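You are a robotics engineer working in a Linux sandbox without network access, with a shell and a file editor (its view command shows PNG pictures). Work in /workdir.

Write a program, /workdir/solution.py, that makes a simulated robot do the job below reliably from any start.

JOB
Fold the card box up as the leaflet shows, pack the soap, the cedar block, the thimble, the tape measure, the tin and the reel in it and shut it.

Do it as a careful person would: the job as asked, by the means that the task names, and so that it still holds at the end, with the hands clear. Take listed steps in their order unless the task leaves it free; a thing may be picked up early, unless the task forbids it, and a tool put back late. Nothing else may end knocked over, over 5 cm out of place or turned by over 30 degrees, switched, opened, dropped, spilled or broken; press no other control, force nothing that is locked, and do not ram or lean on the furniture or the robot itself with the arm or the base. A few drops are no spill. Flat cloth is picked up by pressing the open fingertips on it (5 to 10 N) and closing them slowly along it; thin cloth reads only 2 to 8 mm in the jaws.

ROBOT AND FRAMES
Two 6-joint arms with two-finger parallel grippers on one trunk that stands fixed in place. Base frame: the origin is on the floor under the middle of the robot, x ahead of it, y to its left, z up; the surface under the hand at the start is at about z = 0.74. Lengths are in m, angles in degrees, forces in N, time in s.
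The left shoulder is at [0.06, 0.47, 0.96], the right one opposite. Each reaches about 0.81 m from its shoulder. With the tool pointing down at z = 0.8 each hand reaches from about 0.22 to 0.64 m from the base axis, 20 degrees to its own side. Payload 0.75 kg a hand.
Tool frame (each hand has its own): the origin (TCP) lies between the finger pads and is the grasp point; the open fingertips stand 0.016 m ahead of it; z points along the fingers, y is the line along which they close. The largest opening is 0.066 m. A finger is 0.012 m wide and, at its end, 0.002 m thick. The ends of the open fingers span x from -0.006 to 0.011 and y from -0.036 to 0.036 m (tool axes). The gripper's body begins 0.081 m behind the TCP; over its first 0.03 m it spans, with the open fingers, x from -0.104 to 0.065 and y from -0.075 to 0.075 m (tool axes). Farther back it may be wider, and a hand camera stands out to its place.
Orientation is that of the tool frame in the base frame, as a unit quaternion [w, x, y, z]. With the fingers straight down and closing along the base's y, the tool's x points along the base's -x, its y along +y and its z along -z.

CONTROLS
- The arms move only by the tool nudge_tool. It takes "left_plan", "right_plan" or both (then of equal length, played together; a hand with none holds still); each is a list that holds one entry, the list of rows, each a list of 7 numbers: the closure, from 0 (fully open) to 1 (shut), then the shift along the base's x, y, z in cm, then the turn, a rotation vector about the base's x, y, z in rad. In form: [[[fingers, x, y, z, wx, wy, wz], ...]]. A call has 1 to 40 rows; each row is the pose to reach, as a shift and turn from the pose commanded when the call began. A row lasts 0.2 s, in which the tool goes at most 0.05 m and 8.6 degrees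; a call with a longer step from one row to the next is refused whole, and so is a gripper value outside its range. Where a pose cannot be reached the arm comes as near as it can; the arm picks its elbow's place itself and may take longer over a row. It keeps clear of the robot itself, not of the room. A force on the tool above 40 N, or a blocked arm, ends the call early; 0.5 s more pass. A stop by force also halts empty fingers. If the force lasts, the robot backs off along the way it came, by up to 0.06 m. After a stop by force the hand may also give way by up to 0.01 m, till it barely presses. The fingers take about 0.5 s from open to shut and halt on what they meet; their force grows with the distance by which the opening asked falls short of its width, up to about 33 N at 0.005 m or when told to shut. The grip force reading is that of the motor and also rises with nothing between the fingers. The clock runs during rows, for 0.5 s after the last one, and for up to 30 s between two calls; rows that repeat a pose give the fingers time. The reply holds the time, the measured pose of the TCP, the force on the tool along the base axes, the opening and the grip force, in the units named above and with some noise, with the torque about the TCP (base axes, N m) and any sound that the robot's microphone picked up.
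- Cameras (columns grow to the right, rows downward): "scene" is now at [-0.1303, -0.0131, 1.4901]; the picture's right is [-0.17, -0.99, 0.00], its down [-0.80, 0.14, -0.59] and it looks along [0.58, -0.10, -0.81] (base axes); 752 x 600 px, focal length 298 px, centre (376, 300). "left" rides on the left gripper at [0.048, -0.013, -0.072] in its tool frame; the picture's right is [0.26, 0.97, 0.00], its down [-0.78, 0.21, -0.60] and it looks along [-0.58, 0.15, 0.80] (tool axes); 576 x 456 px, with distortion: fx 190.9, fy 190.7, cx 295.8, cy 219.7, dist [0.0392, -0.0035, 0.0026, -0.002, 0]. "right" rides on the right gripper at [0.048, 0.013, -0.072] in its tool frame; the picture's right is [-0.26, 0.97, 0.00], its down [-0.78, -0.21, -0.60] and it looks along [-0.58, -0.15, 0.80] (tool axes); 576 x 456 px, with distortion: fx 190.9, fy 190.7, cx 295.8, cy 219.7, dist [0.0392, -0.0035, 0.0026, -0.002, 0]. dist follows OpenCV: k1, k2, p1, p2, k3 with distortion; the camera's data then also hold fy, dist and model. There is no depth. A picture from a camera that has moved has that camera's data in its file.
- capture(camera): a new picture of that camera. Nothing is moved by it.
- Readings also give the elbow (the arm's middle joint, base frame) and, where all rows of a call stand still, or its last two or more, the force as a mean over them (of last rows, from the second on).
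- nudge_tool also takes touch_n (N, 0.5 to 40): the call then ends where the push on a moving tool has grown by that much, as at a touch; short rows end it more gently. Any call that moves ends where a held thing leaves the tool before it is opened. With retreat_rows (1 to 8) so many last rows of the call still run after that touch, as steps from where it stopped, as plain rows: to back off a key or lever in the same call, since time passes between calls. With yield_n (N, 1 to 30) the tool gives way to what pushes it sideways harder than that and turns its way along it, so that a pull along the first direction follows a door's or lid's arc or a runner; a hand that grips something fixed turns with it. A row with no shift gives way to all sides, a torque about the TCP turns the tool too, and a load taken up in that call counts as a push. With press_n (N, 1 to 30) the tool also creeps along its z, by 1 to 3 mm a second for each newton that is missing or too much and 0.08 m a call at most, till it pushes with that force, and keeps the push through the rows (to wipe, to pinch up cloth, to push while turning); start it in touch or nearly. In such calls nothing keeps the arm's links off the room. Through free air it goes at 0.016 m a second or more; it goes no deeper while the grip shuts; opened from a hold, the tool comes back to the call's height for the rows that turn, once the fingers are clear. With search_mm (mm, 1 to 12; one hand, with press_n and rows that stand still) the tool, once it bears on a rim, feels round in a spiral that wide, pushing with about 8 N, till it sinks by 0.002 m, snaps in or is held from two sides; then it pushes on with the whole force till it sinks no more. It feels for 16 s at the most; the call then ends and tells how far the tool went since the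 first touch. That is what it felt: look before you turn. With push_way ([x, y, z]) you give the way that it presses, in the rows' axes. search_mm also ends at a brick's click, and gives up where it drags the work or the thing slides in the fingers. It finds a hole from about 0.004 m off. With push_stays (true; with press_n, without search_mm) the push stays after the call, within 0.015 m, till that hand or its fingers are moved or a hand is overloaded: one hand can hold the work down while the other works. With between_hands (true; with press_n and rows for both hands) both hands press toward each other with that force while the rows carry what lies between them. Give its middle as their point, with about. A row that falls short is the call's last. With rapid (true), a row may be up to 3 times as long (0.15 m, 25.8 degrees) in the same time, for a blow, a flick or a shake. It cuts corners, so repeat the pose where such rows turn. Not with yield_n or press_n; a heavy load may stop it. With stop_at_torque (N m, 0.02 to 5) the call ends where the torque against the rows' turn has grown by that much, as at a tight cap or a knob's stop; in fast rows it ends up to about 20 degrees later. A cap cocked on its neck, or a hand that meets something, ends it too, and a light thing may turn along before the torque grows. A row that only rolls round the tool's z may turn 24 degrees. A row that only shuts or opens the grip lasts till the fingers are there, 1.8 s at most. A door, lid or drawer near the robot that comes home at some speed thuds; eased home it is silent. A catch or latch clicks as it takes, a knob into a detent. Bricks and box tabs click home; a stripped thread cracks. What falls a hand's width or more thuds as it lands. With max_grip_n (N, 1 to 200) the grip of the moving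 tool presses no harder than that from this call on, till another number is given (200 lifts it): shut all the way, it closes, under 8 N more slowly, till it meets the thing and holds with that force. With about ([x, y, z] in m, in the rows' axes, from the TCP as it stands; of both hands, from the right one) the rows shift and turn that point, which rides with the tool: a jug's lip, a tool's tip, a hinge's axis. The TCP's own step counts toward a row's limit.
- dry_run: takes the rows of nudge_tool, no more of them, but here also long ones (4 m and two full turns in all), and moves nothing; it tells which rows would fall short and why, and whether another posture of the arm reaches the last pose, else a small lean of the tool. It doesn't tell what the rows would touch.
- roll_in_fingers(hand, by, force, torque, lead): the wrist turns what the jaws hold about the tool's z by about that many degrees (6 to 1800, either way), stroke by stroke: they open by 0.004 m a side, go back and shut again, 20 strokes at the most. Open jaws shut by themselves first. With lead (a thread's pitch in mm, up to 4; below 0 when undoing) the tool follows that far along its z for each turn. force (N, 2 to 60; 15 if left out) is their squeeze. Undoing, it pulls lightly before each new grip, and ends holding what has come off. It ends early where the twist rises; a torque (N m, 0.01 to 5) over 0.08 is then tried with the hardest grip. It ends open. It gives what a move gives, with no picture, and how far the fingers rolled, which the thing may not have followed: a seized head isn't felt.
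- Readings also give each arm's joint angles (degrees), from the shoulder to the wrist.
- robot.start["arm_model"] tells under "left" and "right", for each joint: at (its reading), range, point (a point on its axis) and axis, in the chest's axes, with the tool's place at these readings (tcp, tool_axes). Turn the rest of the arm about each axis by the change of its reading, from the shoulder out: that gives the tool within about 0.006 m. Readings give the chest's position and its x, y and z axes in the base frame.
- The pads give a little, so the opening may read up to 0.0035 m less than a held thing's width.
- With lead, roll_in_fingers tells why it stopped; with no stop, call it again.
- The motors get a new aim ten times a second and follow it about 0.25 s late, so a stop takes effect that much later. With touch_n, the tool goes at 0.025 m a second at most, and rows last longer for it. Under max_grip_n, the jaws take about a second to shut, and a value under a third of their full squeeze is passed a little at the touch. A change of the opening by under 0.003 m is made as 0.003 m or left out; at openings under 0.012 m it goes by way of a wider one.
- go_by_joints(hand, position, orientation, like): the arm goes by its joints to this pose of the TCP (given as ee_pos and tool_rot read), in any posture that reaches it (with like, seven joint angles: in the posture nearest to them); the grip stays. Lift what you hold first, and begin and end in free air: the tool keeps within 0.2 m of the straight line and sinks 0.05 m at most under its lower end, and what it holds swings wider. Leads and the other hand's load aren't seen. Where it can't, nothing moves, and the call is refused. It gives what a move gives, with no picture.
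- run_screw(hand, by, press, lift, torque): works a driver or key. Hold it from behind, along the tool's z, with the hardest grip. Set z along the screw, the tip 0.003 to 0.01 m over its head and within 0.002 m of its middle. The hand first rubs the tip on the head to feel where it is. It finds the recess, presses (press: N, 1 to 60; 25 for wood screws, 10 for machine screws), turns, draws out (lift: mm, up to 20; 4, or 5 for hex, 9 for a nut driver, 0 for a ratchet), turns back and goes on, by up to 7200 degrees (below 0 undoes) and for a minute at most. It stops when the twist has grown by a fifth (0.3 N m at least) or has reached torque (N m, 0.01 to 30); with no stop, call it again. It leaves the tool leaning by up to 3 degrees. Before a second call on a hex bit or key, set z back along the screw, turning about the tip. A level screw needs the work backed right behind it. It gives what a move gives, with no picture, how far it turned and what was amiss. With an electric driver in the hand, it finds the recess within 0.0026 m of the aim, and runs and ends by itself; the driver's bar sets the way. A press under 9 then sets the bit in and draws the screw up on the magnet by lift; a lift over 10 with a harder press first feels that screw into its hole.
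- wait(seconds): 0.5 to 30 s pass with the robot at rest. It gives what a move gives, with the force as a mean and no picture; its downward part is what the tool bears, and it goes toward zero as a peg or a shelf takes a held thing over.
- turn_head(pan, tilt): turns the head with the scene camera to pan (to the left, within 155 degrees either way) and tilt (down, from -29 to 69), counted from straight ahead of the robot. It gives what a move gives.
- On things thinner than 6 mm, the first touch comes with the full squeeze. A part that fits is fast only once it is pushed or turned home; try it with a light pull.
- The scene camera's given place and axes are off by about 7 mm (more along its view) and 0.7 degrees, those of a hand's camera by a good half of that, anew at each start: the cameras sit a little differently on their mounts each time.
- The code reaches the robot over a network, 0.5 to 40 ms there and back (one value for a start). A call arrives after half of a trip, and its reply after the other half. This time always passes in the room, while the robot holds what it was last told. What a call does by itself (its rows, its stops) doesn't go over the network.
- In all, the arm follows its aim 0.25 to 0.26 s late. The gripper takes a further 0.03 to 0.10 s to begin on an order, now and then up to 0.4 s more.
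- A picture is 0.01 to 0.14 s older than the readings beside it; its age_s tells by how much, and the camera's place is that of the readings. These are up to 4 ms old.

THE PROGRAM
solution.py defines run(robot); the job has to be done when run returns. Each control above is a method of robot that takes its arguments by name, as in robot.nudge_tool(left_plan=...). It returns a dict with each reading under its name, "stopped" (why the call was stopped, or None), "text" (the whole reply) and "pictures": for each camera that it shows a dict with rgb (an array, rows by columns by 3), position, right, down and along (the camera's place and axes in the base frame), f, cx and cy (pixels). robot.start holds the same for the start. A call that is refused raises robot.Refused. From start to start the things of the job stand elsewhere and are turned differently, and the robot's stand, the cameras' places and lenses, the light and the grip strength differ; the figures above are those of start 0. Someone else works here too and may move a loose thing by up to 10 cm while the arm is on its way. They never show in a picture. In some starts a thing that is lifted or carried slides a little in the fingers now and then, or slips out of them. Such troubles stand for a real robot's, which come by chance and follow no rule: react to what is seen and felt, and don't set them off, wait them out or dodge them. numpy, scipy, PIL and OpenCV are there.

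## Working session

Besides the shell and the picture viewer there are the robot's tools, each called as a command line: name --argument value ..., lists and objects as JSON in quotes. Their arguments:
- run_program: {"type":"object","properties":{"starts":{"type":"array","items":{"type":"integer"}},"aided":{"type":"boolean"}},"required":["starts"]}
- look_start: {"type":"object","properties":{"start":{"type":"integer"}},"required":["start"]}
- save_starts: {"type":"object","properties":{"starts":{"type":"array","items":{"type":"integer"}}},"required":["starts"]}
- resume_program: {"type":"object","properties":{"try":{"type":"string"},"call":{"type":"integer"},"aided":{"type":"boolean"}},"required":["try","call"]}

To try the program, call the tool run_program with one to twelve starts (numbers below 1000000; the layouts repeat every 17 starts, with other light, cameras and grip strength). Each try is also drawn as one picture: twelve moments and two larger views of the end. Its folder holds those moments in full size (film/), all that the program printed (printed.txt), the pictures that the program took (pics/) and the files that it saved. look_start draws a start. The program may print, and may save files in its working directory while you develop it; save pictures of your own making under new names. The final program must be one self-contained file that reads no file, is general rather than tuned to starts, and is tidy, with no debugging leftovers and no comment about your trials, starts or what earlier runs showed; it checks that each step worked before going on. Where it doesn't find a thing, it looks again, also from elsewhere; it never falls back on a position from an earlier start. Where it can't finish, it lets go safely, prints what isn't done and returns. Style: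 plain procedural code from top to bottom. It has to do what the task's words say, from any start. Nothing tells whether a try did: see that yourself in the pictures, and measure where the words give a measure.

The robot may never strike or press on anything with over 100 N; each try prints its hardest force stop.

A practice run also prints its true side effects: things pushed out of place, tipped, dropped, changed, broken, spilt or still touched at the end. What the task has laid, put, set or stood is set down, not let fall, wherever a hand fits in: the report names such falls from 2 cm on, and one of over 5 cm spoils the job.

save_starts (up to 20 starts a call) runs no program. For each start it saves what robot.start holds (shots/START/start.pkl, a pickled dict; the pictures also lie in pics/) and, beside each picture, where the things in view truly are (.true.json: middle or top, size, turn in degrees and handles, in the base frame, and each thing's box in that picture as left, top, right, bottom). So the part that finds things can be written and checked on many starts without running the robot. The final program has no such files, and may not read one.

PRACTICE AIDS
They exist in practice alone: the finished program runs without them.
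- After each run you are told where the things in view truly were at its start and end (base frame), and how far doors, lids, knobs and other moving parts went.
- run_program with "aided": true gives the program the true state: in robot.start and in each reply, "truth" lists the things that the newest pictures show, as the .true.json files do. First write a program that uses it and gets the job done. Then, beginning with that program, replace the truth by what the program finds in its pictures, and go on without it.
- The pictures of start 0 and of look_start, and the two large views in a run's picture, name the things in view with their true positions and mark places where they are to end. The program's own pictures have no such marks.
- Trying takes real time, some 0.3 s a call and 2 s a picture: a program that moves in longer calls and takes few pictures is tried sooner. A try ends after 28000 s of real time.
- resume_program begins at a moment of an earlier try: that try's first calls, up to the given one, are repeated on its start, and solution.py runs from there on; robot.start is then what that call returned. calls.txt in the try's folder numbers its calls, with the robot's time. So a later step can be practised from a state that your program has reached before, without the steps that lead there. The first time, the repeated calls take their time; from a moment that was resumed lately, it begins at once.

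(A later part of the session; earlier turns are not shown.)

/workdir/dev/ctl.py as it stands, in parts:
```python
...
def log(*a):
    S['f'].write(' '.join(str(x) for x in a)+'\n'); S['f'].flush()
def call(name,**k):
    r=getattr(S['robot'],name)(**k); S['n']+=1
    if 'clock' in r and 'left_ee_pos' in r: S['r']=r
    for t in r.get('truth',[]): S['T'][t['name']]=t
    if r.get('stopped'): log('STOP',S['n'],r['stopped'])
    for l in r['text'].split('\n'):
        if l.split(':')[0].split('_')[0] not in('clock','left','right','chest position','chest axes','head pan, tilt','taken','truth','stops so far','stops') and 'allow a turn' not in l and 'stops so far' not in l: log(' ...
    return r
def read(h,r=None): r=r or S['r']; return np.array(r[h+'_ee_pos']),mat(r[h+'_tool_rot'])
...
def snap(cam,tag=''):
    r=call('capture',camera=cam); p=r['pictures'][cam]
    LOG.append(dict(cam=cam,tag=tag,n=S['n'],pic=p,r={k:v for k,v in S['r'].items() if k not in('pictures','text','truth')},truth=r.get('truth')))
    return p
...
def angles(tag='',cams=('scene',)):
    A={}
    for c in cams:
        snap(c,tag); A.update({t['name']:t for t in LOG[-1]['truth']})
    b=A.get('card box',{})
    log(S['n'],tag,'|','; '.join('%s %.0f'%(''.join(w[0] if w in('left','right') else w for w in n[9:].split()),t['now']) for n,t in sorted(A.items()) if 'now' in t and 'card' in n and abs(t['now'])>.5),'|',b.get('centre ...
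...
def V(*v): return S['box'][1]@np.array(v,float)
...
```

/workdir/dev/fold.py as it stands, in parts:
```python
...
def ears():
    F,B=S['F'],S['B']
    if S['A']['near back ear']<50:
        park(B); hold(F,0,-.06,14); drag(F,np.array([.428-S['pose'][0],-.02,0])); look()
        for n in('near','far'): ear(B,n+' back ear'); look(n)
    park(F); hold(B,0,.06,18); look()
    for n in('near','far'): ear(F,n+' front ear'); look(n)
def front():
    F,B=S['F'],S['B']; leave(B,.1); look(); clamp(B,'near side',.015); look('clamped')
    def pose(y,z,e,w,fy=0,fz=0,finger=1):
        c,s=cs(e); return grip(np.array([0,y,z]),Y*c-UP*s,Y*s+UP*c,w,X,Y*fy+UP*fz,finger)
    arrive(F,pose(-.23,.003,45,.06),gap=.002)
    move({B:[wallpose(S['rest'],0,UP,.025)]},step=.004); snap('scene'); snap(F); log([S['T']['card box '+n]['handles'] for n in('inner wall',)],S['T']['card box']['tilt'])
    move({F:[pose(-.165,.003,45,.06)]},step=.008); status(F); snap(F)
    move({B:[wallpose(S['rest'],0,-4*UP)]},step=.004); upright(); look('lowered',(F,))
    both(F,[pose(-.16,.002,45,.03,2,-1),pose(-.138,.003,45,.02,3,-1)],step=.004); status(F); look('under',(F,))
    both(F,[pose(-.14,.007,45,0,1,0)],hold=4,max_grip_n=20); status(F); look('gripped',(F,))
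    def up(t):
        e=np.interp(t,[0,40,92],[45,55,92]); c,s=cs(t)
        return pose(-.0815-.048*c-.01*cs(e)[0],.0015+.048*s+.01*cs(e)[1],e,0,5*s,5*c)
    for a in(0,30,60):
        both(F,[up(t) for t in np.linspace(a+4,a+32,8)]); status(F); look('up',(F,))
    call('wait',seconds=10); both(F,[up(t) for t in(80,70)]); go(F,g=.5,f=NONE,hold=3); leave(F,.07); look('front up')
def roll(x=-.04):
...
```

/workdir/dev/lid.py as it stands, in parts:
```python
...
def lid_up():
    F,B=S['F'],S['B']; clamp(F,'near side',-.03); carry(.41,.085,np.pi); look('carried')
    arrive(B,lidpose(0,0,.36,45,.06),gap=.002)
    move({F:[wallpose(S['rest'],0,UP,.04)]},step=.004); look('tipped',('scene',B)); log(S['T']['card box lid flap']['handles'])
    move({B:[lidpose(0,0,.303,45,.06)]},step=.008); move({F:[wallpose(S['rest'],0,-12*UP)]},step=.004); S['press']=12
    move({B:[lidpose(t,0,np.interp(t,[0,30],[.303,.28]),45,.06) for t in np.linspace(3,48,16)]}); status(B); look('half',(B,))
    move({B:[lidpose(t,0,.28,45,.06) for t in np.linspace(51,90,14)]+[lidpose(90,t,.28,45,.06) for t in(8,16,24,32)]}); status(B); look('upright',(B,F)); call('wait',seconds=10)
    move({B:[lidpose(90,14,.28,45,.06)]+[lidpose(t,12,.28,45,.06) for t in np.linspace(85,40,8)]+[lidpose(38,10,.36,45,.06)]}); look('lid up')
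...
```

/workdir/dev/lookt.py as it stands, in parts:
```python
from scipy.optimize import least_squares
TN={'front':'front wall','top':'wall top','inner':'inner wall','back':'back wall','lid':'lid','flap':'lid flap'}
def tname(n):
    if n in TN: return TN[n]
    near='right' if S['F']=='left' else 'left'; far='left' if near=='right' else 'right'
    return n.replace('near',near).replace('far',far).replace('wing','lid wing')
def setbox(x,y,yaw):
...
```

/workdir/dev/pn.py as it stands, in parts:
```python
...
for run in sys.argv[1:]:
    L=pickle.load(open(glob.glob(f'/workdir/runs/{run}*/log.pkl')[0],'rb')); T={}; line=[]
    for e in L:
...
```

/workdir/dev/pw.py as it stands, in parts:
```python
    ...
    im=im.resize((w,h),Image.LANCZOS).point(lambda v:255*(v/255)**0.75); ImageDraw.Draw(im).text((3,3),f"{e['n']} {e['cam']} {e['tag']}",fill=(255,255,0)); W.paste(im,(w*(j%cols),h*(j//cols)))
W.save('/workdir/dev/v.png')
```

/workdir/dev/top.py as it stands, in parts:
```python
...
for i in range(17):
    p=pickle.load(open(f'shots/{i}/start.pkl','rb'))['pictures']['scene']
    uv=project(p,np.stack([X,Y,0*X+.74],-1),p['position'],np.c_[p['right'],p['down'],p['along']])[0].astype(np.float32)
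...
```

```bash
mkdir -p /workdir/src && cd /workdir/src && cat > 1_arms.py <<'E'
"""Folds the card box as its leaflet shows, packs the six things and shuts the lid.

Box frame: origin in the middle of the floor, x toward the robot ("near"), y toward
the lid, z up.  The "front" hand works at the front wall, the "lid" hand at the lid.
"""
import re

import cv2
import numpy as np
from scipy.ndimage import gaussian_filter1d
from scipy.spatial.transform import Rotation

S = {}  # everything the program has learnt so far
X, Y, UP = np.eye(3)
NONE = np.zeros(3)
TABLE = 0.74
SIDE = {'left': 1, 'right': -1}
OTHER = {'left': 'right', 'right': 'left'}
OPEN = 0.066
TIP = np.array([0.003, 0, 0.016])
BODY = np.array([[x, y, z] for x in (-.104, .065) for y in (-.075, .075) for z in (-.097, -.127)])
LIMITS = np.radians([[-175, 175], [-104, 70], [2, 178], [-175, 175], [-105, 126], [-175, 175]])
FRICTION = np.radians([.30, .62, .47, .19, .14, .26])
STIFFNESS = np.array([80, 290, 245, 28, 70, 15.])


# ---------------------------------------------------------------- geometry

def unit(v):
    return np.asarray(v, float) / np.linalg.norm(v, axis=-1, keepdims=True)


def cs(degrees):
    return np.cos(np.radians(degrees)), np.sin(np.radians(degrees))


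def wrap(angle):
    return (angle + np.pi) % (2 * np.pi) - np.pi


def rot(vector):
    return cv2.Rodrigues(np.asarray(vector, float))[0]


def rotvec(matrix):
    return Rotation.from_matrix(matrix).as_rotvec()


def frame(z, x):
    """Tool axes with the fingers along z and the camera's side toward x."""
    z = unit(z)
    x = unit(x - z * np.dot(x, z))
    return np.column_stack([x, np.cross(z, x), z])


def chain(hand, q):
    """TCP, tool axes, joint places and joint axes of an arm at the joint angles q."""
    s = SIDE[hand]
    waist = rot(-s * q[0] * UP)
    fore = waist @ rot((q[1] + q[2]) * Y)
    rolled = fore @ rot(-s * q[3] * UP)
    tool = rolled @ rot(q[4] * Y) @ rot(-s * q[5] * UP)
    shoulder = np.array([.06, .47 * s, .96])
    elbow = shoulder + waist @ rot(q[1] * Y) @ [.05955, 0, .3]
    wrist = elbow + .3 * fore[:, 2]
    places = np.array([shoulder, shoulder, elbow, wrist, wrist, wrist])
    axes = np.array([-s * UP, waist[:, 1], waist[:, 1], -s * fore[:, 2], rolled[:, 1], -s * tool[:, 2]])
    return wrist + .1998 * tool[:, 2], tool, places, axes


def inverse(hand, tip, tool, near):
    """Joint angles that put the fingertips at tip, with the wrist posture of near."""
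    s = SIDE[hand]
    wrist = tip - tool @ TIP - .1998 * tool[:, 2] - [.06, .47 * s, .96]
    upper, lean, span = np.hypot(.05955, .3), np.arctan2(.05955, .3), np.linalg.norm(wrist)
    if not .1 < span < upper + .3:
        return None
    q0 = -s * np.arctan2(wrist[1], wrist[0])
    q1 = np.arccos(wrist[2] / span) - np.arccos((upper**2 + span**2 - .09) / (2 * upper * span)) - lean
    q2 = np.arccos((span**2 - upper**2 - .09) / (.6 * upper)) + lean
    m = (rot(-s * q0 * UP) @ rot((q1 + q2) * Y)).T @ tool
    q = np.array([q0, q1, q2, -s * np.arctan2(m[1, 2], m[0, 2]), np.arccos(np.clip(m[2, 2], -1, 1)),
                  -s * np.arctan2(m[2, 1], -m[2, 0])])
    if abs(wrap(q[3] - near[3])) > np.pi / 2:
        q[3:] = wrap(q[3] + np.pi), -q[4], wrap(q[5] + np.pi)
    return q


# ---------------------------------------------------------------- arms
# A pose is (fingertip, tool axes, closure, push); None keeps a value.  The soft joints
# are commanded beyond the pose by their sag, their friction and the wanted push.

def call(name, **arguments):
    try:
        reply = getattr(S['robot'], name)(**arguments)
    except S['robot'].Refused as refusal:
        raise RuntimeError(f'{name} refused: {refusal}')
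    if 'left_ee_pos' in reply:
        S['reply'] = reply
    S['clicks'] += sum(line.count('click') for line in reply['text'].split('\n') if line.startswith('heard'))
    return reply


def reading(hand):
    w, x, y, z = S['reply'][hand + '_tool_rot']
    return np.array(S['reply'][hand + '_ee_pos']), Rotation.from_quat([x, y, z, w]).as_matrix()


def joints(hand):
    coarse = np.radians(np.delete(S['reply'][hand + '_joint angles'], 2))
    tcp, tool = reading(hand)
    fine = inverse(hand, tcp + tool @ TIP, tool, coarse)
    return coarse if fine is None or np.abs(fine - coarse).max() > .01 else fine


def here(hand):
    tcp, tool = chain(hand, joints(hand) + S['state'][hand])[:2]
    return tcp + tool @ TIP, tool


def width(hand):
    return S['reply'][hand + '_grip_width']


def closure(opening):
    return float(np.clip(1 - opening / OPEN, 0, 1))


def solve(hand, tip, tool, near):
    q = inverse(hand, tip, tool, near)
    if q is None:
        raise RuntimeError(f'the {hand} hand cannot reach {np.round(tip, 3)}')
    return q - S['state'][hand]


def command(hand, q, push):
    tcp, tool, places, axes = chain(hand, q)
    wrist_load = axes @ np.cross(UP, tool[:, 2])
    upper, fore = np.sin(q[1] + .196), np.sin(q[1] + q[2])
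    sag = np.radians([0, .88 * upper + .62 * fore, .6 * fore, 0, 0, 0] + wrist_load * [0, .17, .1, .48, .28, 0])
    load = np.cross(axes, tcp + tool @ TIP - places) @ push / STIFFNESS
    aim = q - sag + load + FRICTION * S['way'][hand] + S['trim'][hand]
    if np.any(aim < LIMITS[:, 0] + .02) or np.any(aim > LIMITS[:, 1] - .02):
        raise RuntimeError(f'a joint of the {hand} arm is at its end')
    return aim


def drive(hand, aim):
    tcp, tool = chain(hand, aim)[:2]
    x, y, z, w = Rotation.from_matrix(tool).as_quat().tolist()
    reply = call('go_by_joints', hand=hand, position=tcp.tolist(), orientation=[w, x, y, z],
                 like=np.degrees(np.insert(aim, 2, 0)).tolist())
    S['sent'][hand] = aim
    return reply


def jump(hand, tip, tool, near=np.zeros(6)):
    """Goes through free air by the joints."""
    q = solve(hand, tip, tool, near)
    S['way'][hand], S['trim'][hand] = np.zeros(6), np.zeros(6)
    reply = drive(hand, command(hand, q, NONE))
    if reply['stopped']:
        resume(hand)
        raise RuntimeError(reply['stopped'])
    S['q'][hand], S['aim'][hand] = q, (tip, tool, S['aim'][hand][2], NONE)


def resume(hand):
    """Takes the place where the hand has come to rest as its aim."""
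    S['q'][hand], S['way'][hand], S['trim'][hand] = joints(hand), np.zeros(6), np.zeros(6)
    S['aim'][hand] = *here(hand), S['aim'][hand][2], NONE
    S['sent'][hand] = joints(hand)
    drive(hand, command(hand, S['q'][hand], NONE))


def play(rows, loaded=False, **options):
    """Plays rows of (joint command, closure); with loaded, losing the held thing is an error."""
    done = 0
    while done < len(next(iter(rows.values()))):
        plans = {}
        for hand in rows:
            tcp, tool = chain(hand, S['sent'][hand])[:2]
            plan = []
            for aim, grip in rows[hand][done:done + 40]:
                place, axes = chain(hand, aim)[:2]
                plan.append([float(grip), *(100 * (place - tcp)).tolist(), *rotvec(axes @ tool.T).tolist()])
            plans[hand + '_plan'], S['sent'][hand] = [plan], aim
        reply = call('nudge_tool', **plans, **options)
        stop = reply['stopped'] or ''
        if 'left the tool' in stop and not loaded:
            done += int(re.search(r'row (\d+)', stop).group(1))
            for hand in rows:
                drive(hand, rows[hand][done - 1][0])
        elif stop or 'out of reach' in reply['text']:
            for hand in rows:
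                resume(hand)
            raise RuntimeError(stop or 'a hand fell short of its way')
        else:
            done += 40


def move(paths, step=.02, turn=6, hold=0, **options):
    """Moves one or both hands through their lists of poses, by step and turn a row at most."""
    rows = {hand: [] for hand in paths}
    aims, q = dict(S['aim']), dict(S['q'])
    for i in range(max(map(len, paths.values()))):
        goals, count = {}, 1
        for hand, path in paths.items():
            pose = (*path[min(i, len(path) - 1)], None, None, None)
            old = aims[hand]
            new = goals[hand] = tuple(a if b is None else b for a, b in zip(old, pose))
            count = max(count, np.linalg.norm(new[0] - old[0]) / step, np.linalg.norm(new[3] - old[3]) / 4,
                        np.degrees(np.linalg.norm(rotvec(new[1] @ old[1].T))) / turn)
        for hand, new in goals.items():
            old = aims[hand]
            twist = rotvec(new[1] @ old[1].T)
            for t in np.linspace(0, 1, int(count - 1e-6) + 2)[1:]:
                tip, grip, push = (old[k] + t * (new[k] - old[k]) for k in (0, 2, 3))
                last, q[hand] = q[hand], solve(hand, tip, rot(t * twist) @ old[1], q[hand])
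                S['way'][hand] = np.clip(S['way'][hand] + (q[hand] - last) / .002, -1, 1)
                rows[hand].append((command(hand, q[hand], push), grip))
            aims[hand] = new
    S['aim'], S['q'] = aims, q
    play({hand: path + path[-1:] * hold for hand, path in rows.items()}, **options)


def go(hand, tip=None, tool=None, grip=None, push=None, **options):
    move({hand: [(tip, tool, grip, push)]}, **options)


def settle(hand, within=.0015):
    """Works off what the joints' friction has left between the hand and its aim."""
    for _ in range(4):
        if np.linalg.norm(here(hand)[0] - S['aim'][hand][0]) < within:
            break
        error = S['q'][hand] - joints(hand)
        off = np.abs(error) > np.radians([.08, .08, .1, .3, .25, .6])
        back = off & (error * S['way'][hand] < np.abs(error) / 2)
        S['way'][hand] = np.where(back, np.sign(error), S['way'][hand])
        S['trim'][hand] = np.clip(S['trim'][hand] + error * (off & ~back), -FRICTION, FRICTION)
        play({hand: [(command(hand, S['q'][hand], S['aim'][hand][3]), S['aim'][hand][2])]})
    S['trim'][hand] = S['trim'][hand] / 2


E
cat > 2_sight.py <<'E'
# ---------------------------------------------------------------- the box's shape

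CARD = .003
# panel: its parent, a point of its crease, the way in which it leaves the crease when flat
CREASES = {'front': ('floor', (0, -.0815), (0, -1)), 'top': ('front', (0, -.1295), (0, -1)),
           'inner': ('top', (0, -.1365), (0, -1)), 'back': ('floor', (0, .0815), (0, 1)),
           'lid': ('back', (0, .1297), (0, 1)), 'flap': ('lid', (0, .2828), (0, 1))}
SHAPES = {name: [(-a, y0), (a, y0), (b, y1), (-b, y1)] for name, (a, y0, b, y1) in {
    'floor': (.0965, -.0815, .0965, .0815), 'front': (.0965, -.0815, .0965, -.1295),
    'top': (.0965, -.1295, .0935, -.1365), 'inner': (.0935, -.1365, .090, -.1845),
    'back': (.0965, .0815, .0965, .1297), 'lid': (.0917, .1297, .0917, .2828),
    'flap': (.086, .2828, .075, .322)}.items()}
ENDS = {'near': 1, 'far': -1}
for end, sign in ENDS.items():
    for part, parent, point, way, corners in (
            ('side', 'floor', (.0965, 0), (sign, 0), [(.0965, -.0785), (.145, -.0785), (.145, .0785), (.0965, .0785)]),
            ('front ear', end + ' side', (.12, -.0785), (0, -1),
             [(.0995, -.0785), (.0995, -.1365), (.130, -.1365), (.1415, -.120), (.143, -.0785)]),
            ('back ear', end + ' side', (.12, .0785), (0, 1),
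             [(.0995, .0785), (.0995, .1325), (.131, .1325), (.142, .116), (.143, .0785)]),
            ('wing', 'lid', (.0917, .2), (sign, 0),
             [(.0917, .133), (.118, .153), (.1317, .178), (.1317, .258), (.0917, .275)])):
        CREASES[f'{end} {part}'] = parent, (sign * point[0], point[1]), way
        SHAPES[f'{end} {part}'] = [(sign * x, y) for x, y in corners]
CORNERS = np.array([[(x, y, CARD / 2, 1) for x, y in (shape + shape[-1:])[:5]] for shape in SHAPES.values()])
SPACING = .006


def rim_points():
    """Points along all panel edges: panel number, flat place and outward direction."""
    found = []
    for number, corners in enumerate(CORNERS):
        for a, b in zip(corners, np.roll(corners, -1, 0)):
            count = int(np.linalg.norm(b - a) / SPACING)
            for t in (np.arange(count) + .5) / max(count, 1):
                out = unit([a[1] - b[1], b[0] - a[0], 0, 0])
                found.append((number, a + t * (b - a), out * np.sign(out @ (a - corners.mean(0)))))
    return [np.array(column) for column in zip(*found)]


def crease_twist(point, way):
    twist = np.zeros((4, 4))
    twist[2, :2], twist[:2, 2] = way, np.negative(way)
    twist[:3, 3] = -twist[:3, :3] @ [*point, CARD / 2]
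    return twist


RIM_PANEL, RIM_POINT, RIM_OUT = rim_points()
TWISTS = {name: crease_twist(point, way) for name, (_, point, way) in CREASES.items()}


def box_frame(pose):
    """pose: x, y toward the front hand's side, and turn in degrees."""
    (c, s), m = cs(pose[2]), SIDE[S['front']]
    return np.array([[-c, s, 0, pose[0]], [-m * s, -m * c, 0, m * pose[1]], [0, 0, 1, TABLE], [0, 0, 0, 1]])


def hinge(name, angle):
    c, s = cs(angle)
    return np.eye(4) + s * TWISTS[name] + (1 - c) * TWISTS[name] @ TWISTS[name]


def placements(state):
    """For each panel the matrix from flat coordinates to the base frame."""
    placed = {'floor': box_frame(state['pose'])}
    for name, (parent, _, _) in CREASES.items():
        placed[name] = placed[parent] @ hinge(name, state[name])
    return np.array([placed[name] for name in SHAPES])


def panel(name, angles):
    """Axes and origin of a panel's flat coordinates in the box frame, with some angles changed."""
    matrix = np.eye(4)
    while name != 'floor':
        matrix = hinge(name, angles.get(name, S['state'][name])) @ matrix
        name = CREASES[name][0]
    return matrix[:3, :3], matrix[:3, 3]


# ---------------------------------------------------------------- pictures

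CARD_TINT = np.array([.305, -.155])  # log red/green and log blue/green, beyond the table's


def table_tint(tints):
    """The camera's colour cast, from the pair of peaks that table and card make."""
    counts, reds, blues = np.histogram2d(*tints.reshape(-1, 2).T, 100, [[-.5, .5], [-.7, .3]])
    counts = cv2.GaussianBlur(counts, (0, 0), 1.5)
    pairs = counts * np.sqrt(np.roll(counts, -np.round(100 * CARD_TINT).astype(int), (0, 1)))
    i, j = np.unravel_index(pairs.argmax(), pairs.shape)
    return np.array([reds[i], blues[j]]) + .005


def take(name):
    """A picture in three channels: log brightness, warmth (table 0, card 1), greyness (table 0, grey 1)."""
    picture = call('capture', camera=name)['pictures'][name]
    red, green, blue = cv2.split(np.log(cv2.GaussianBlur(picture['rgb'].astype(np.float32), (0, 0), .8) + 4))
    tints = np.dstack([red - green, blue - green])
    if name not in S['tint']:
        S['tint'][name] = table_tint(tints[green > 4])
    mix = np.column_stack([CARD_TINT / (CARD_TINT @ CARD_TINT), [2.4, 4.7]])
    image = np.dstack([(red + green) / 2, (tints - S['tint'][name]) @ mix]).astype(np.float32)
    axes = Rotation.from_matrix(np.column_stack([picture[k] for k in ('right', 'down', 'along')])).as_matrix()
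    view = {'name': name, 'image': image, 'place': np.array(picture['position']), 'axes': axes,
            'focal': np.array([picture['f'], picture.get('fy', picture['f'])]),
            'centre': np.array([picture['cx'], picture['cy']]) - .5, 'dist': picture.get('dist', np.zeros(5))}
    if name in SIDE:
        tcp, tool = reading(name)
        view.update(joints=joints(name), place=tool.T @ (view['place'] - tcp), axes=tool.T @ axes)
    return view


def shifted(place, axes, error):
    return place + error[:3], rot(error[3:]) @ axes


def camera(view, state):
    name = view['name']
    place, axes = shifted(view['place'], view['axes'], state[name + ' mount'])
    if name not in SIDE:
        return place, axes
    tcp, tool = chain(name, view['joints'] + state[name])[:2]
    return tcp + tool @ place, tool @ axes


def project(view, points, place, axes):
    seen = (points - place) @ axes
    depth = np.maximum(seen[..., 2], .002)
    x, y = seen[..., 0] / depth, seen[..., 1] / depth
    k1, k2, p1, p2, _ = view['dist']
    r2 = np.minimum(x * x + y * y, 5)
    gain = 1 + k1 * r2 + k2 * r2 * r2
    bent = [x * gain + 2 * p1 * x * y + p2 * (r2 + 2 * x * x), y * gain + 2 * p2 * x * y + p1 * (r2 + 2 * y * y)]
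    return np.stack(bent, -1) * view['focal'] + view['centre']


def sample(image, pixels):
    """The image at these pixels; outside the picture it reads dark grey."""
    values = cv2.remap(image, pixels.reshape(len(pixels), -1, 2).astype(np.float32), None, cv2.INTER_LINEAR,
                       borderValue=(3, 0, 1))
    return values.reshape(pixels.shape[:-1] + image.shape[2:])


def is_card(values):
    return values[..., 1] > .6


def is_table(values):
    return (np.abs(values[..., 1]) < .4) & (np.abs(values[..., 2]) < .45)


def cast(placed, origin, rays):
    """The first panel that each ray meets (-1 for none) and the multiple of the ray at which it does."""
    corners = np.einsum('pij,pkj->kpi', placed[:, :3], CORNERS) - origin
    normals = np.cross(corners[1] - corners[0], corners[2] - corners[1])
    offsets = (normals * corners[0]).sum(1)[:, None]
    fences = np.cross(corners, np.roll(corners, -1, 0)) * np.sign(offsets)
    inside = (fences.astype(np.float32) @ rays.T.astype(np.float32)).min(0) >= -1e-9
    depths = np.where(inside, np.abs(offsets / (normals @ rays.T + 1e-15)), np.inf)
    return np.where(inside.any(0), depths.argmin(0), -1), depths.min(0)


def normals_in_picture(view, points, along, outward, eye):
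    """Pixels of edge points, the edges' outward normals there, and pixels to a metre along them."""
    pixels = project(view, points, *eye)
    tangent = project(view, points + 1e-4 * along, *eye) - pixels + 1e-9
    normal = unit(tangent[:, ::-1] * [1, -1])
    normal *= np.sign(((project(view, points + 1e-4 * outward, *eye) - pixels) * normal).sum(1, keepdims=True))
    return pixels, normal, 1e4 * np.linalg.norm(tangent, axis=1)


def visible_edges(view, state):
    """The rim points at which the picture should show an edge; free ones have no card behind them."""
    placed, eye = placements(state), camera(view, state)
    matrices = placed[RIM_PANEL, :3]
    points, outward = np.einsum('nij,nj->ni', matrices, RIM_POINT), np.einsum('nij,nj->ni', matrices, RIM_OUT)
    face, rays = matrices[:, :, 2], points - eye[0]
    distance, along = np.linalg.norm(rays, axis=1), np.cross(outward, face)
    lift = -CARD / 2 * np.sign((face * rays).sum(1) * (outward * rays).sum(1))[:, None]
    beyond = unit(np.cross(along, rays))
    beyond *= (np.sign((beyond * outward).sum(1)) * (.002 + 2 * distance / view['focal'][0]))[:, None]
    unhidden = cast(placed, eye[0], rays - .002 * outward)[1] > 1 - .004 / distance
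    behind, depth = cast(placed, eye[0], rays + beyond)
    bent = np.abs((placed[behind, :3, 2] * face).sum(1)) < .9
    pixels, normal, scale = normals_in_picture(view, points + lift * face, along, outward, eye)
    shown = np.all((pixels > 4) & (pixels < np.array(view['image'].shape[1::-1]) - 5), 1)
    keep = shown & unhidden & (depth > 1 - .012 / distance) & (bent | (depth > 1 + .02 / distance)) & (distance > .05)
    edges = {'panel': RIM_PANEL, 'flat': RIM_POINT + lift * [0, 0, 1, 0], 'pixel': pixels, 'normal': normal,
             'length': scale * SPACING, 'free': behind < 0, 'distance': distance}
    return {key: value[keep] for key, value in edges.items()}


def profiles(image, pixels, normals, reach):
    offsets = np.arange(-reach, reach + .1, .5)
    return offsets, sample(image, pixels[:, None] + offsets[:, None] * normals[:, None])


def edge_strength(view, edges, reach):
    """Along each edge's normal, how much the picture looks like that edge (0 to 1)."""
    offsets, values = profiles(view['image'], edges['pixel'], edges['normal'], reach + 3)
    slope = gaussian_filter1d(values, 1.6, axis=1, order=1)[:, 6:-6]
    inner, outer = values[:, :-12], values[:, 12:]
    backdrop = is_table(outer) | ((outer[..., 0] > 4.8) & ~is_card(outer))
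    free = np.clip(-slope[..., 1] / .1, 0, None) * (is_card(inner) & backdrop)
    folded = np.abs(slope[..., 0]) / .05 * (is_card(inner) & is_card(outer))
    strength = np.where(edges['free'][:, None], np.maximum(free, .4 * folded), folded)
    return offsets[6:-6], strength / (1 + strength)


def peak(offsets, strength):
    """Offset of the best response in each row, nearer ones preferred, and that response."""
    rows = np.arange(len(strength))
    best = np.clip((strength * (1 - .3 * np.abs(offsets) / offsets[-1])).argmax(1), 1, len(offsets) - 2)
    a, b, c = (strength[rows, best + k] for k in (-1, 0, 1))
    return offsets[best] + np.clip(.25 * (c - a) / np.maximum(2 * b - a - c, 1e-4), -.5, .5), b


def fit(misses, start, slack, softness):
    """Robust least squares for a vector that is expected within slack of zero."""
    x, base = start, misses(start)
    slopes = np.column_stack([(misses(start + .01 * d) - base) / .01 for d in np.diag(slack)])
    for _ in range(8):
        weight = .2 / (1 + ((base + slopes @ ((x - start) / slack)) / softness)**2)
        target = slopes @ (start / slack) - base
        x = slack * np.linalg.solve(slopes.T @ (weight[:, None] * slopes) + np.eye(len(x)), slopes.T @ (weight * target))
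    return x


def refine(views, slack, reaches=(6, 4, 3)):
    """Moves the parts of the state named in slack till the box's edges lie on those in the pictures."""
    prior = dict(S['state'])
    slacks = [np.atleast_1d(v) for v in slack.values()] + [np.repeat([.0006, .003], 3)] * len(views)
    splits = np.cumsum([len(v) for v in slacks])[:-1]

    def unpack(x):
        parts = np.split(x, splits)
        changed = {key: prior[key] + part.reshape(np.shape(prior[key])) for key, part in zip(slack, parts)}
        return {**prior, **changed}, parts[len(slack):]

    def misses(x):
        state, wobbles = unpack(x)
        placed, result = placements(state), [np.zeros(0)]
        for view, wobble, (number, flat, target, normal) in zip(views, wobbles, matches):
            points = np.einsum('nij,nj->ni', placed[number, :3], flat)
            result.append(((project(view, points, *shifted(*camera(view, state), wobble)) - target) * normal).sum(1))
        return np.concatenate(result)

    x = np.zeros(sum(map(len, slacks)))
    for reach in reaches:
        matches = []
        for view in views:
            edges = visible_edges(view, S['state'])
            if len(edges['free']):
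                offset, strength = peak(*edge_strength(view, edges, reach))
                good = (strength > .3) & (edges['free'] | (reach < 8))
                target = edges['pixel'] + offset[:, None] * edges['normal']
                trust = np.where(edges['free'], 1, .5) / np.hypot(.6, .0007 * view['focal'][0] / edges['distance'])
                edges = edges['panel'][good], edges['flat'][good], target[good], (edges['normal'] * trust[:, None])[good]
            else:
                edges = edges['panel'], edges['flat'], edges['pixel'], edges['normal']
            matches.append(edges)
        x = fit(misses, x, np.concatenate(slacks), max(1, reach / 4))
        S['state'] = unpack(x)[0]


def landmarks(view):
    """Rays to points around the box, with +1 where the picture shows card before the table and -1 for table."""
    eye = camera(view, S['state'])
    step = 3 if view['name'] == 'scene' else 5
    pixels = np.mgrid[2:view['image'].shape[1]:step, 2:view['image'].shape[0]:step].reshape(2, -1).T
    lens = np.vstack([np.column_stack([np.diag(view['focal']), view['centre']]), UP])
    flat = cv2.undistortPoints(pixels[:, None].astype(float), lens, np.array(view['dist'], float))[:, 0]
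    rays = np.column_stack([flat, np.ones(len(flat))]) @ eye[1].T
    ground = eye[0] + rays * ((TABLE - eye[0][2]) / np.minimum(rays[:, 2], -1e-3))[:, None]
    values = view['image'][pixels[:, 1], pixels[:, 0]]
    votes = (is_card(values) & (ground[:, 0] > S['edge'] + .01)).astype(float) - is_table(values)
    keep = (votes != 0) & (ground[:, 0] < .75) & (np.abs(ground[:, 1]) < .45)
    return eye[0], rays[keep], votes[keep] * step**2


def agreement(views, state):
    """How well the box in this state explains the pictures, in pixels of matched edge."""
    total = 0
    for view in views:
        if 'marks' not in view:
            view['marks'] = landmarks(view)
        origin, rays, votes = view['marks']
        total += votes[cast(placements(state), origin, rays)[0] >= 0].sum() / 8
        edges = visible_edges(view, state)
        if len(edges['free']):
            total += ((edge_strength(view, edges, 1.5)[1].max(1) - .25) * edges['length']).sum()
    return total


def search(views, key, candidates):
    scores = [agreement(views, {**S['state'], key: value}) for value in candidates]
    S['state'][key] = candidates[int(np.argmax(scores))]


def matched(views):
    """The share of the box's outline before the table that lies where the state puts it."""
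    hits = total = 0
    for view in views:
        edges = visible_edges(view, S['state'])
        if len(edges['free']):
            values = profiles(view['image'], edges['pixel'], edges['normal'], 2.5)[1]
            inner, outer = values[:, 0], values[:, -1]
            ground = edges['free'] & (is_table(inner) | is_table(outer))
            hits, total = hits + (ground & is_card(inner)).sum(), total + ground.sum()
    return hits / max(total, 20)


def finger_mount(views):
    """How a hand's camera really sits, from the edges of the open fingers in its pictures."""
    view, light = views[0], np.mean([v['image'][..., 0] for v in views], 0)
    lines = []
    for s in (1, -1):
        heel, toe = np.array([-.0015, s * OPEN / 2, .016]), np.array([.0082, s * OPEN / 2, .016])
        inner, outer = np.array([-.353, s * .0964, -1]), np.array([.2085, s * .42, -1])
        for a, b, count in ((heel + .0015 * X, toe - .0015 * X, 8), (heel + .002 * inner, heel + .05 * inner, 20),
                            (toe + s * .0025 * Y + .002 * outer, toe + s * .0025 * Y + .03 * outer, 14)):
            lines += [(p, unit(b - a), unit(p - [.003, s * .037, 0])) for p in np.linspace(a, b, count)]
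    points, along, outward = map(np.array, zip(*lines))
    error = np.zeros(6)
    for reach in (30, 20, 12, 8, 5, 3, 3):
        pixels, normals, _ = normals_in_picture(view, points, along, outward, shifted(view['place'], view['axes'], error))
        offsets, values = profiles(light, pixels, normals, reach)
        offset, strength = peak(offsets, gaussian_filter1d(values, 1.6, axis=1, order=1))
        targets, trust = pixels + offset[:, None] * normals, 3 * normals * (strength > .02)[:, None]
        error = fit(lambda e: ((project(view, points, *shifted(view['place'], view['axes'], e)) - targets) * trust).sum(1),
                    error, np.repeat([.004, .005], 3), reach)
    return error


E
cat > /workdir/dev/off.py <<'E'
# offline helpers: load the sources, feed logged pictures
import sys,glob,pickle,time,json,numpy as np
np.set_printoptions(precision=3,suppress=True,linewidth=200)
for f in sorted(glob.glob('/workdir/src/[1-8]_*.py')): exec(compile(open(f).read(),f,'exec'))
class Feed:
    class Refused(Exception): pass
    def capture(s,camera): return dict(text='',pictures={camera:s.pic})
FEED=Feed()
def fresh():
    S.clear(); S.update(robot=FEED,clicks=0,tint={},front='left',edge=.24,leaflet=.68,state={**{n:0. for n in CREASES},**{k:np.zeros(6) for k in('left','right','left mount','right mount','scene mount')},'pose':np.array([.4,0,0.])})
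def feed(e):
    FEED.pic=e['pic']; S['reply']=e['r']; return take(e['cam'])
TN={'front':'front wall','top':'wall top','inner':'inner wall','back':'back wall','lid':'lid','flap':'lid flap'}
def tname(n):
    if n in TN: return 'card box '+TN[n]
    near='right' if S['front']=='left' else 'left'
    return 'card box '+n.replace('near',near).replace('far',OTHER[near]).replace('wing','lid wing')
def truestate(T,st):
    st=dict(st); b=T['card box']; m=SIDE[S['front']]
    st['pose']=np.array([b['centre'][0],m*b['centre'][1],m*((b['yaw']+(0 if m>0 else 180))%360-180)])
    for n in CREASES:
        if tname(n) in T: st[n]=T[tname(n)]['now']
    return st
def draw(view,pic,state,scale=1):
    im=(255*(pic['rgb']/255.)**.75).astype(np.uint8); im=cv2.resize(im,None,fx=scale,fy=scale,interpolation=cv2.INTER_CUBIC); e=visible_edges(view,state)
    for p,f in zip(e['pixel'],e['free']): cv2.circle(im,tuple(((p+.5)*scale-.5).round().astype(int).tolist()),1,(255,0,0) if f else (0,80,255),-1)
    return im
def sheet(ims,cols,size=(576,456)):
    ims=[cv2.resize(i,size,interpolation=cv2.INTER_AREA) for i in ims]; ims+=[0*ims[0]]*(-len(ims)%cols)
    cv2.imwrite('/workdir/dev/v.png',np.vstack([np.hstack(ims[k:k+cols]) for k in range(0,len(ims),cols)])[...,::-1])
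def load(run): return pickle.load(open(glob.glob(f'/workdir/runs/{run}*/log.pkl')[0],'rb'))
E
cd /workdir && cat > /tmp/t1.py <<'E'
exec(open('/workdir/dev/off.py').read())
fresh(); L=load('004'); V=[feed(e) for e in L]; print(S['tint'])
T={t['name']:t for t in L[0]['truth']}; tr=truestate(T,S['state']); print(tr['pose'])
for pick in ([0,1,3,6,7,11],[0,2,5,8,10,12]):
  fresh(); S['state']['pose']=tr['pose']+[.008,-.007,1]
  views=[V[0]]+[V[i] for i in pick[1:]]+[V[i+13] for i in pick[1:]]
  t=time.process_time()
  for h in SIDE: S['state'][h+' mount']=finger_mount([v for v in views if v['name']==h]); print(S['state'][h+' mount']*1000)
  print(time.process_time()-t)
  refine(views,{'pose':[.02,.02,3],'left':np.radians([1,1,1,3,3,3]),'right':np.radians([1,1,1,3,3,3]),'scene mount':np.repeat([.007,.012],3)},(30,20,12,6,4,3))
  print(time.process_time()-t,S['state']['pose'],np.degrees(S['state']['left']),np.degrees(S['state']['right']),S['state']['scene mount'],[round(matched([v]),2) for v in views])
pickle.dump((S['state'],{k:v for k,v in [(n,table_tint(np.zeros((1,2)))) for n in ()]}),open('/tmp/st7.pkl','wb'))
E
python3 /tmp/t1.py
```

```text
{'scene': array([-0.125, -0.125]), 'left': array([-0.095, -0.145]), 'right': array([-0.095, -0.145])}
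[0.451 0.01  6.   ]
[-9.557  2.029  3.682 -6.936 -3.486  2.46 ]
[ 4.995 -3.241 -1.377  1.16   3.041 -2.322]
0.020756939999999946
1.50781045 [0.453 0.012 6.087] [ 0.282 -0.088  0.297 -0.636 -1.084  0.002] [-0.879 -0.047 -0.068  2.392 -0.329  1.051] [-0.009  0.001  0.005 -0.002  0.001 -0.002] [np.float64(1.0), np.float64(0.8), np.float64(0.89), np.float64(0.87), np.float64(0.93), np.float64(0.9), np.float64(0.99), np.float64(0.97), np.float64(0.96), np.float64(0.97), np.float64(0.95)]
[-9.41   1.967  3.646 -6.713 -2.591  2.948]
[ 4.95  -3.698 -1.365 -0.433  2.883 -3.114]
0.031741310000000134
1.55996163 [0.452 0.012 6.183] [ 0.32  -0.043  0.211 -0.761 -0.936  0.309] [-0.76  -0.296  0.26   2.437 -0.298  1.119] [-0.01   0.001  0.005 -0.002  0.001 -0.001] [np.float64(1.0), np.float64(0.69), np.float64(0.94), np.float64(0.96), np.float64(0.95), np.float64(0.98), np.float64(0.96), np.float64(0.98), np.float64(1.0), np.float64(0.87), np.float64(0.96)]
```

```bash
cd /workdir && sed -i "s/view, light = views\[0\], np.mean(\[v\['image'\]\[..., 0\] for v in views\], 0)/view, light = views[0], np.mean([np.exp(v['image'][..., 0] - 4) for v in views], 0)/" src/2_sight.py && python3 /tmp/t1.py | cut -c1-150 && cat > /tmp/t2.py <<'E'
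exec(open('/workdir/dev/off.py').read())
N=['soap','cedar block','tape measure','tin','reel','thimble']; rows=[]; F={n:[] for n in N}
for i in range(17):
    s=pickle.load(open(f'shots/{i}/start.pkl','rb'))
    for cam in('scene','left','right'):
      fresh(); v=feed(dict(pic=s['pictures'][cam],r=s,cam=cam))
      T={t['name']:t for t in json.load(open(f'shots/{i}/pics/000_{cam}.true.json'))['things']}
      for n in N:
        if n in T:
            l,t,r,b=T[n]['box']; c=((l+r)//2,(t+b)//2); k=14 if cam=='scene' else 24
            if min(c)<k or c[1]>v['image'].shape[0]-k or c[0]>v['image'].shape[1]-k: continue
            im=v['image'][c[1]-k:c[1]+k,c[0]-k:c[0]+k]; rgb=s['pictures'][cam]['rgb'][c[1]-k:c[1]+k,c[0]-k:c[0]+k]
            base=np.median(im[...,0]); g=lambda a:np.repeat(np.clip(a,0,255).astype(np.uint8)[...,None],3,2)
            F[n].append((cam,cv2.resize(np.hstack([rgb,g(128+128*(im[...,0]-base)),g(100+50*im[...,1]),g(128+40*im[...,2])]),(448,112),interpolation=0),im[k-1:k+2,k-1:k+2].mean((0,1))-[base,0,0],np.percentile(im.reshape(-1,3),[1,99],axis=0)-[base,0,0]))
for n in N:
    print(n,np.median([f[2] for f in F[n]],0),np.median([f[3] for f in F[n]],0).ravel())
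    a=[f[1] for f in F[n] if f[0]=='scene'][:2]+[f[1] for f in F[n] if f[0]!='scene'][:2]; rows.append(np.hstack(a+[0*a[0]]*(4-len(a))))
cv2.imwrite('dev/v.png',np.vstack(rows)[...,::-1])
E
python3 /tmp/t2.py
```

```text
{'scene': array([-0.125, -0.125]), 'left': array([-0.095, -0.145]), 'right': array([-0.095, -0.145])}
[0.451 0.01  6.   ]
[-9.389  1.994  2.958 -7.17  -4.251  2.689]
[ 5.241 -3.265 -2.252  0.884  2.189 -2.855]
0.02151216999999994
1.5025078 [0.453 0.011 6.073] [ 0.279  0.049  0.167 -0.59  -1.039 -0.039] [-0.896  0.103 -0.185  2.444 -0.276  1.052] [-0.009  0.001  0.005 -0.002  0.
[-9.195  1.873  2.908 -7.452 -4.104  2.829]
[ 5.22  -3.533 -2.216  0.723  1.496 -2.824]
0.0401375500000003
1.56777182 [0.451 0.012 6.203] [ 0.388 -0.002  0.228 -0.807 -0.928  0.393] [-0.702 -0.172  0.169  2.438 -0.229  1.141] [-0.01   0.001  0.005 -0.002  0Traceback (most recent call last):
  File "/tmp/t2.py", line 10, in <module>
    l,t,r,b=T[n]['box']; c=((l+r)//2,(t+b)//2); k=14 if cam=='scene' else 24
            ~~~~^^^^^^^
KeyError: 'box'
```

View /workdir/dev/v.png

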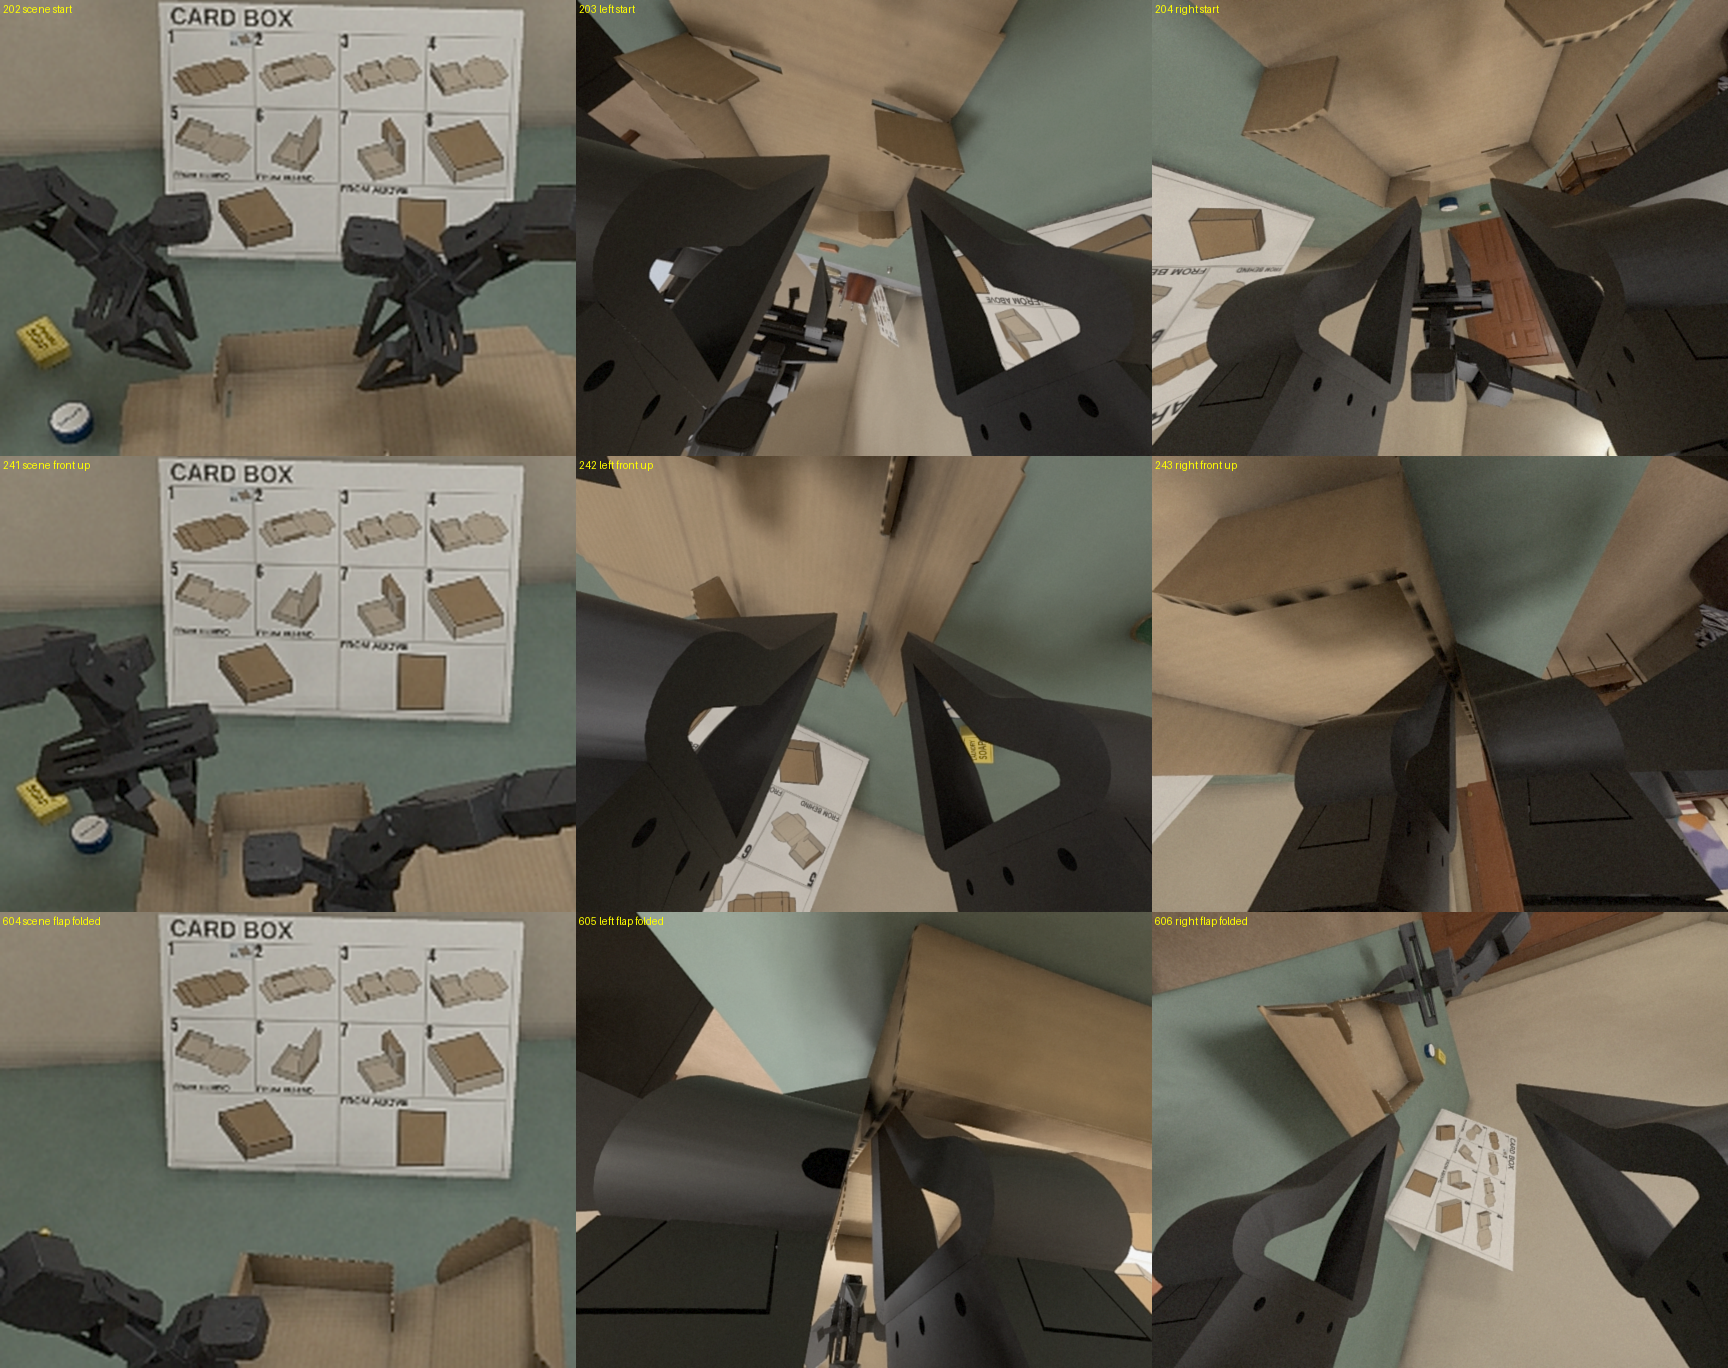

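```bash
cd /workdir && sed -i "s/if n in T:/if n in T and 'box' in T[n]:/" /tmp/t2.py && python3 /tmp/t2.py
```

```text
soap [ 0.482  1.731 -2.878] [-0.39  -0.001 -3.597  0.663  1.997  0.048]
cedar block [0.197 1.839 0.391] [-0.604 -0.05  -0.24   0.322  2.138  0.652]
tape measure [0.541 0.772 1.116] [-0.905 -0.056 -0.08   0.707  3.074  2.678]
tin [0.753 0.242 0.755] [-1.33  -1.793 -0.182  0.827  0.389  1.531]
reel [ 0.476  1.033 -0.365] [-0.73  -0.028 -1.707  0.56   1.152  0.153]
thimble [-0.241  0.048  0.219] [-0.452 -0.068 -0.142  0.303  0.272  0.659]
```

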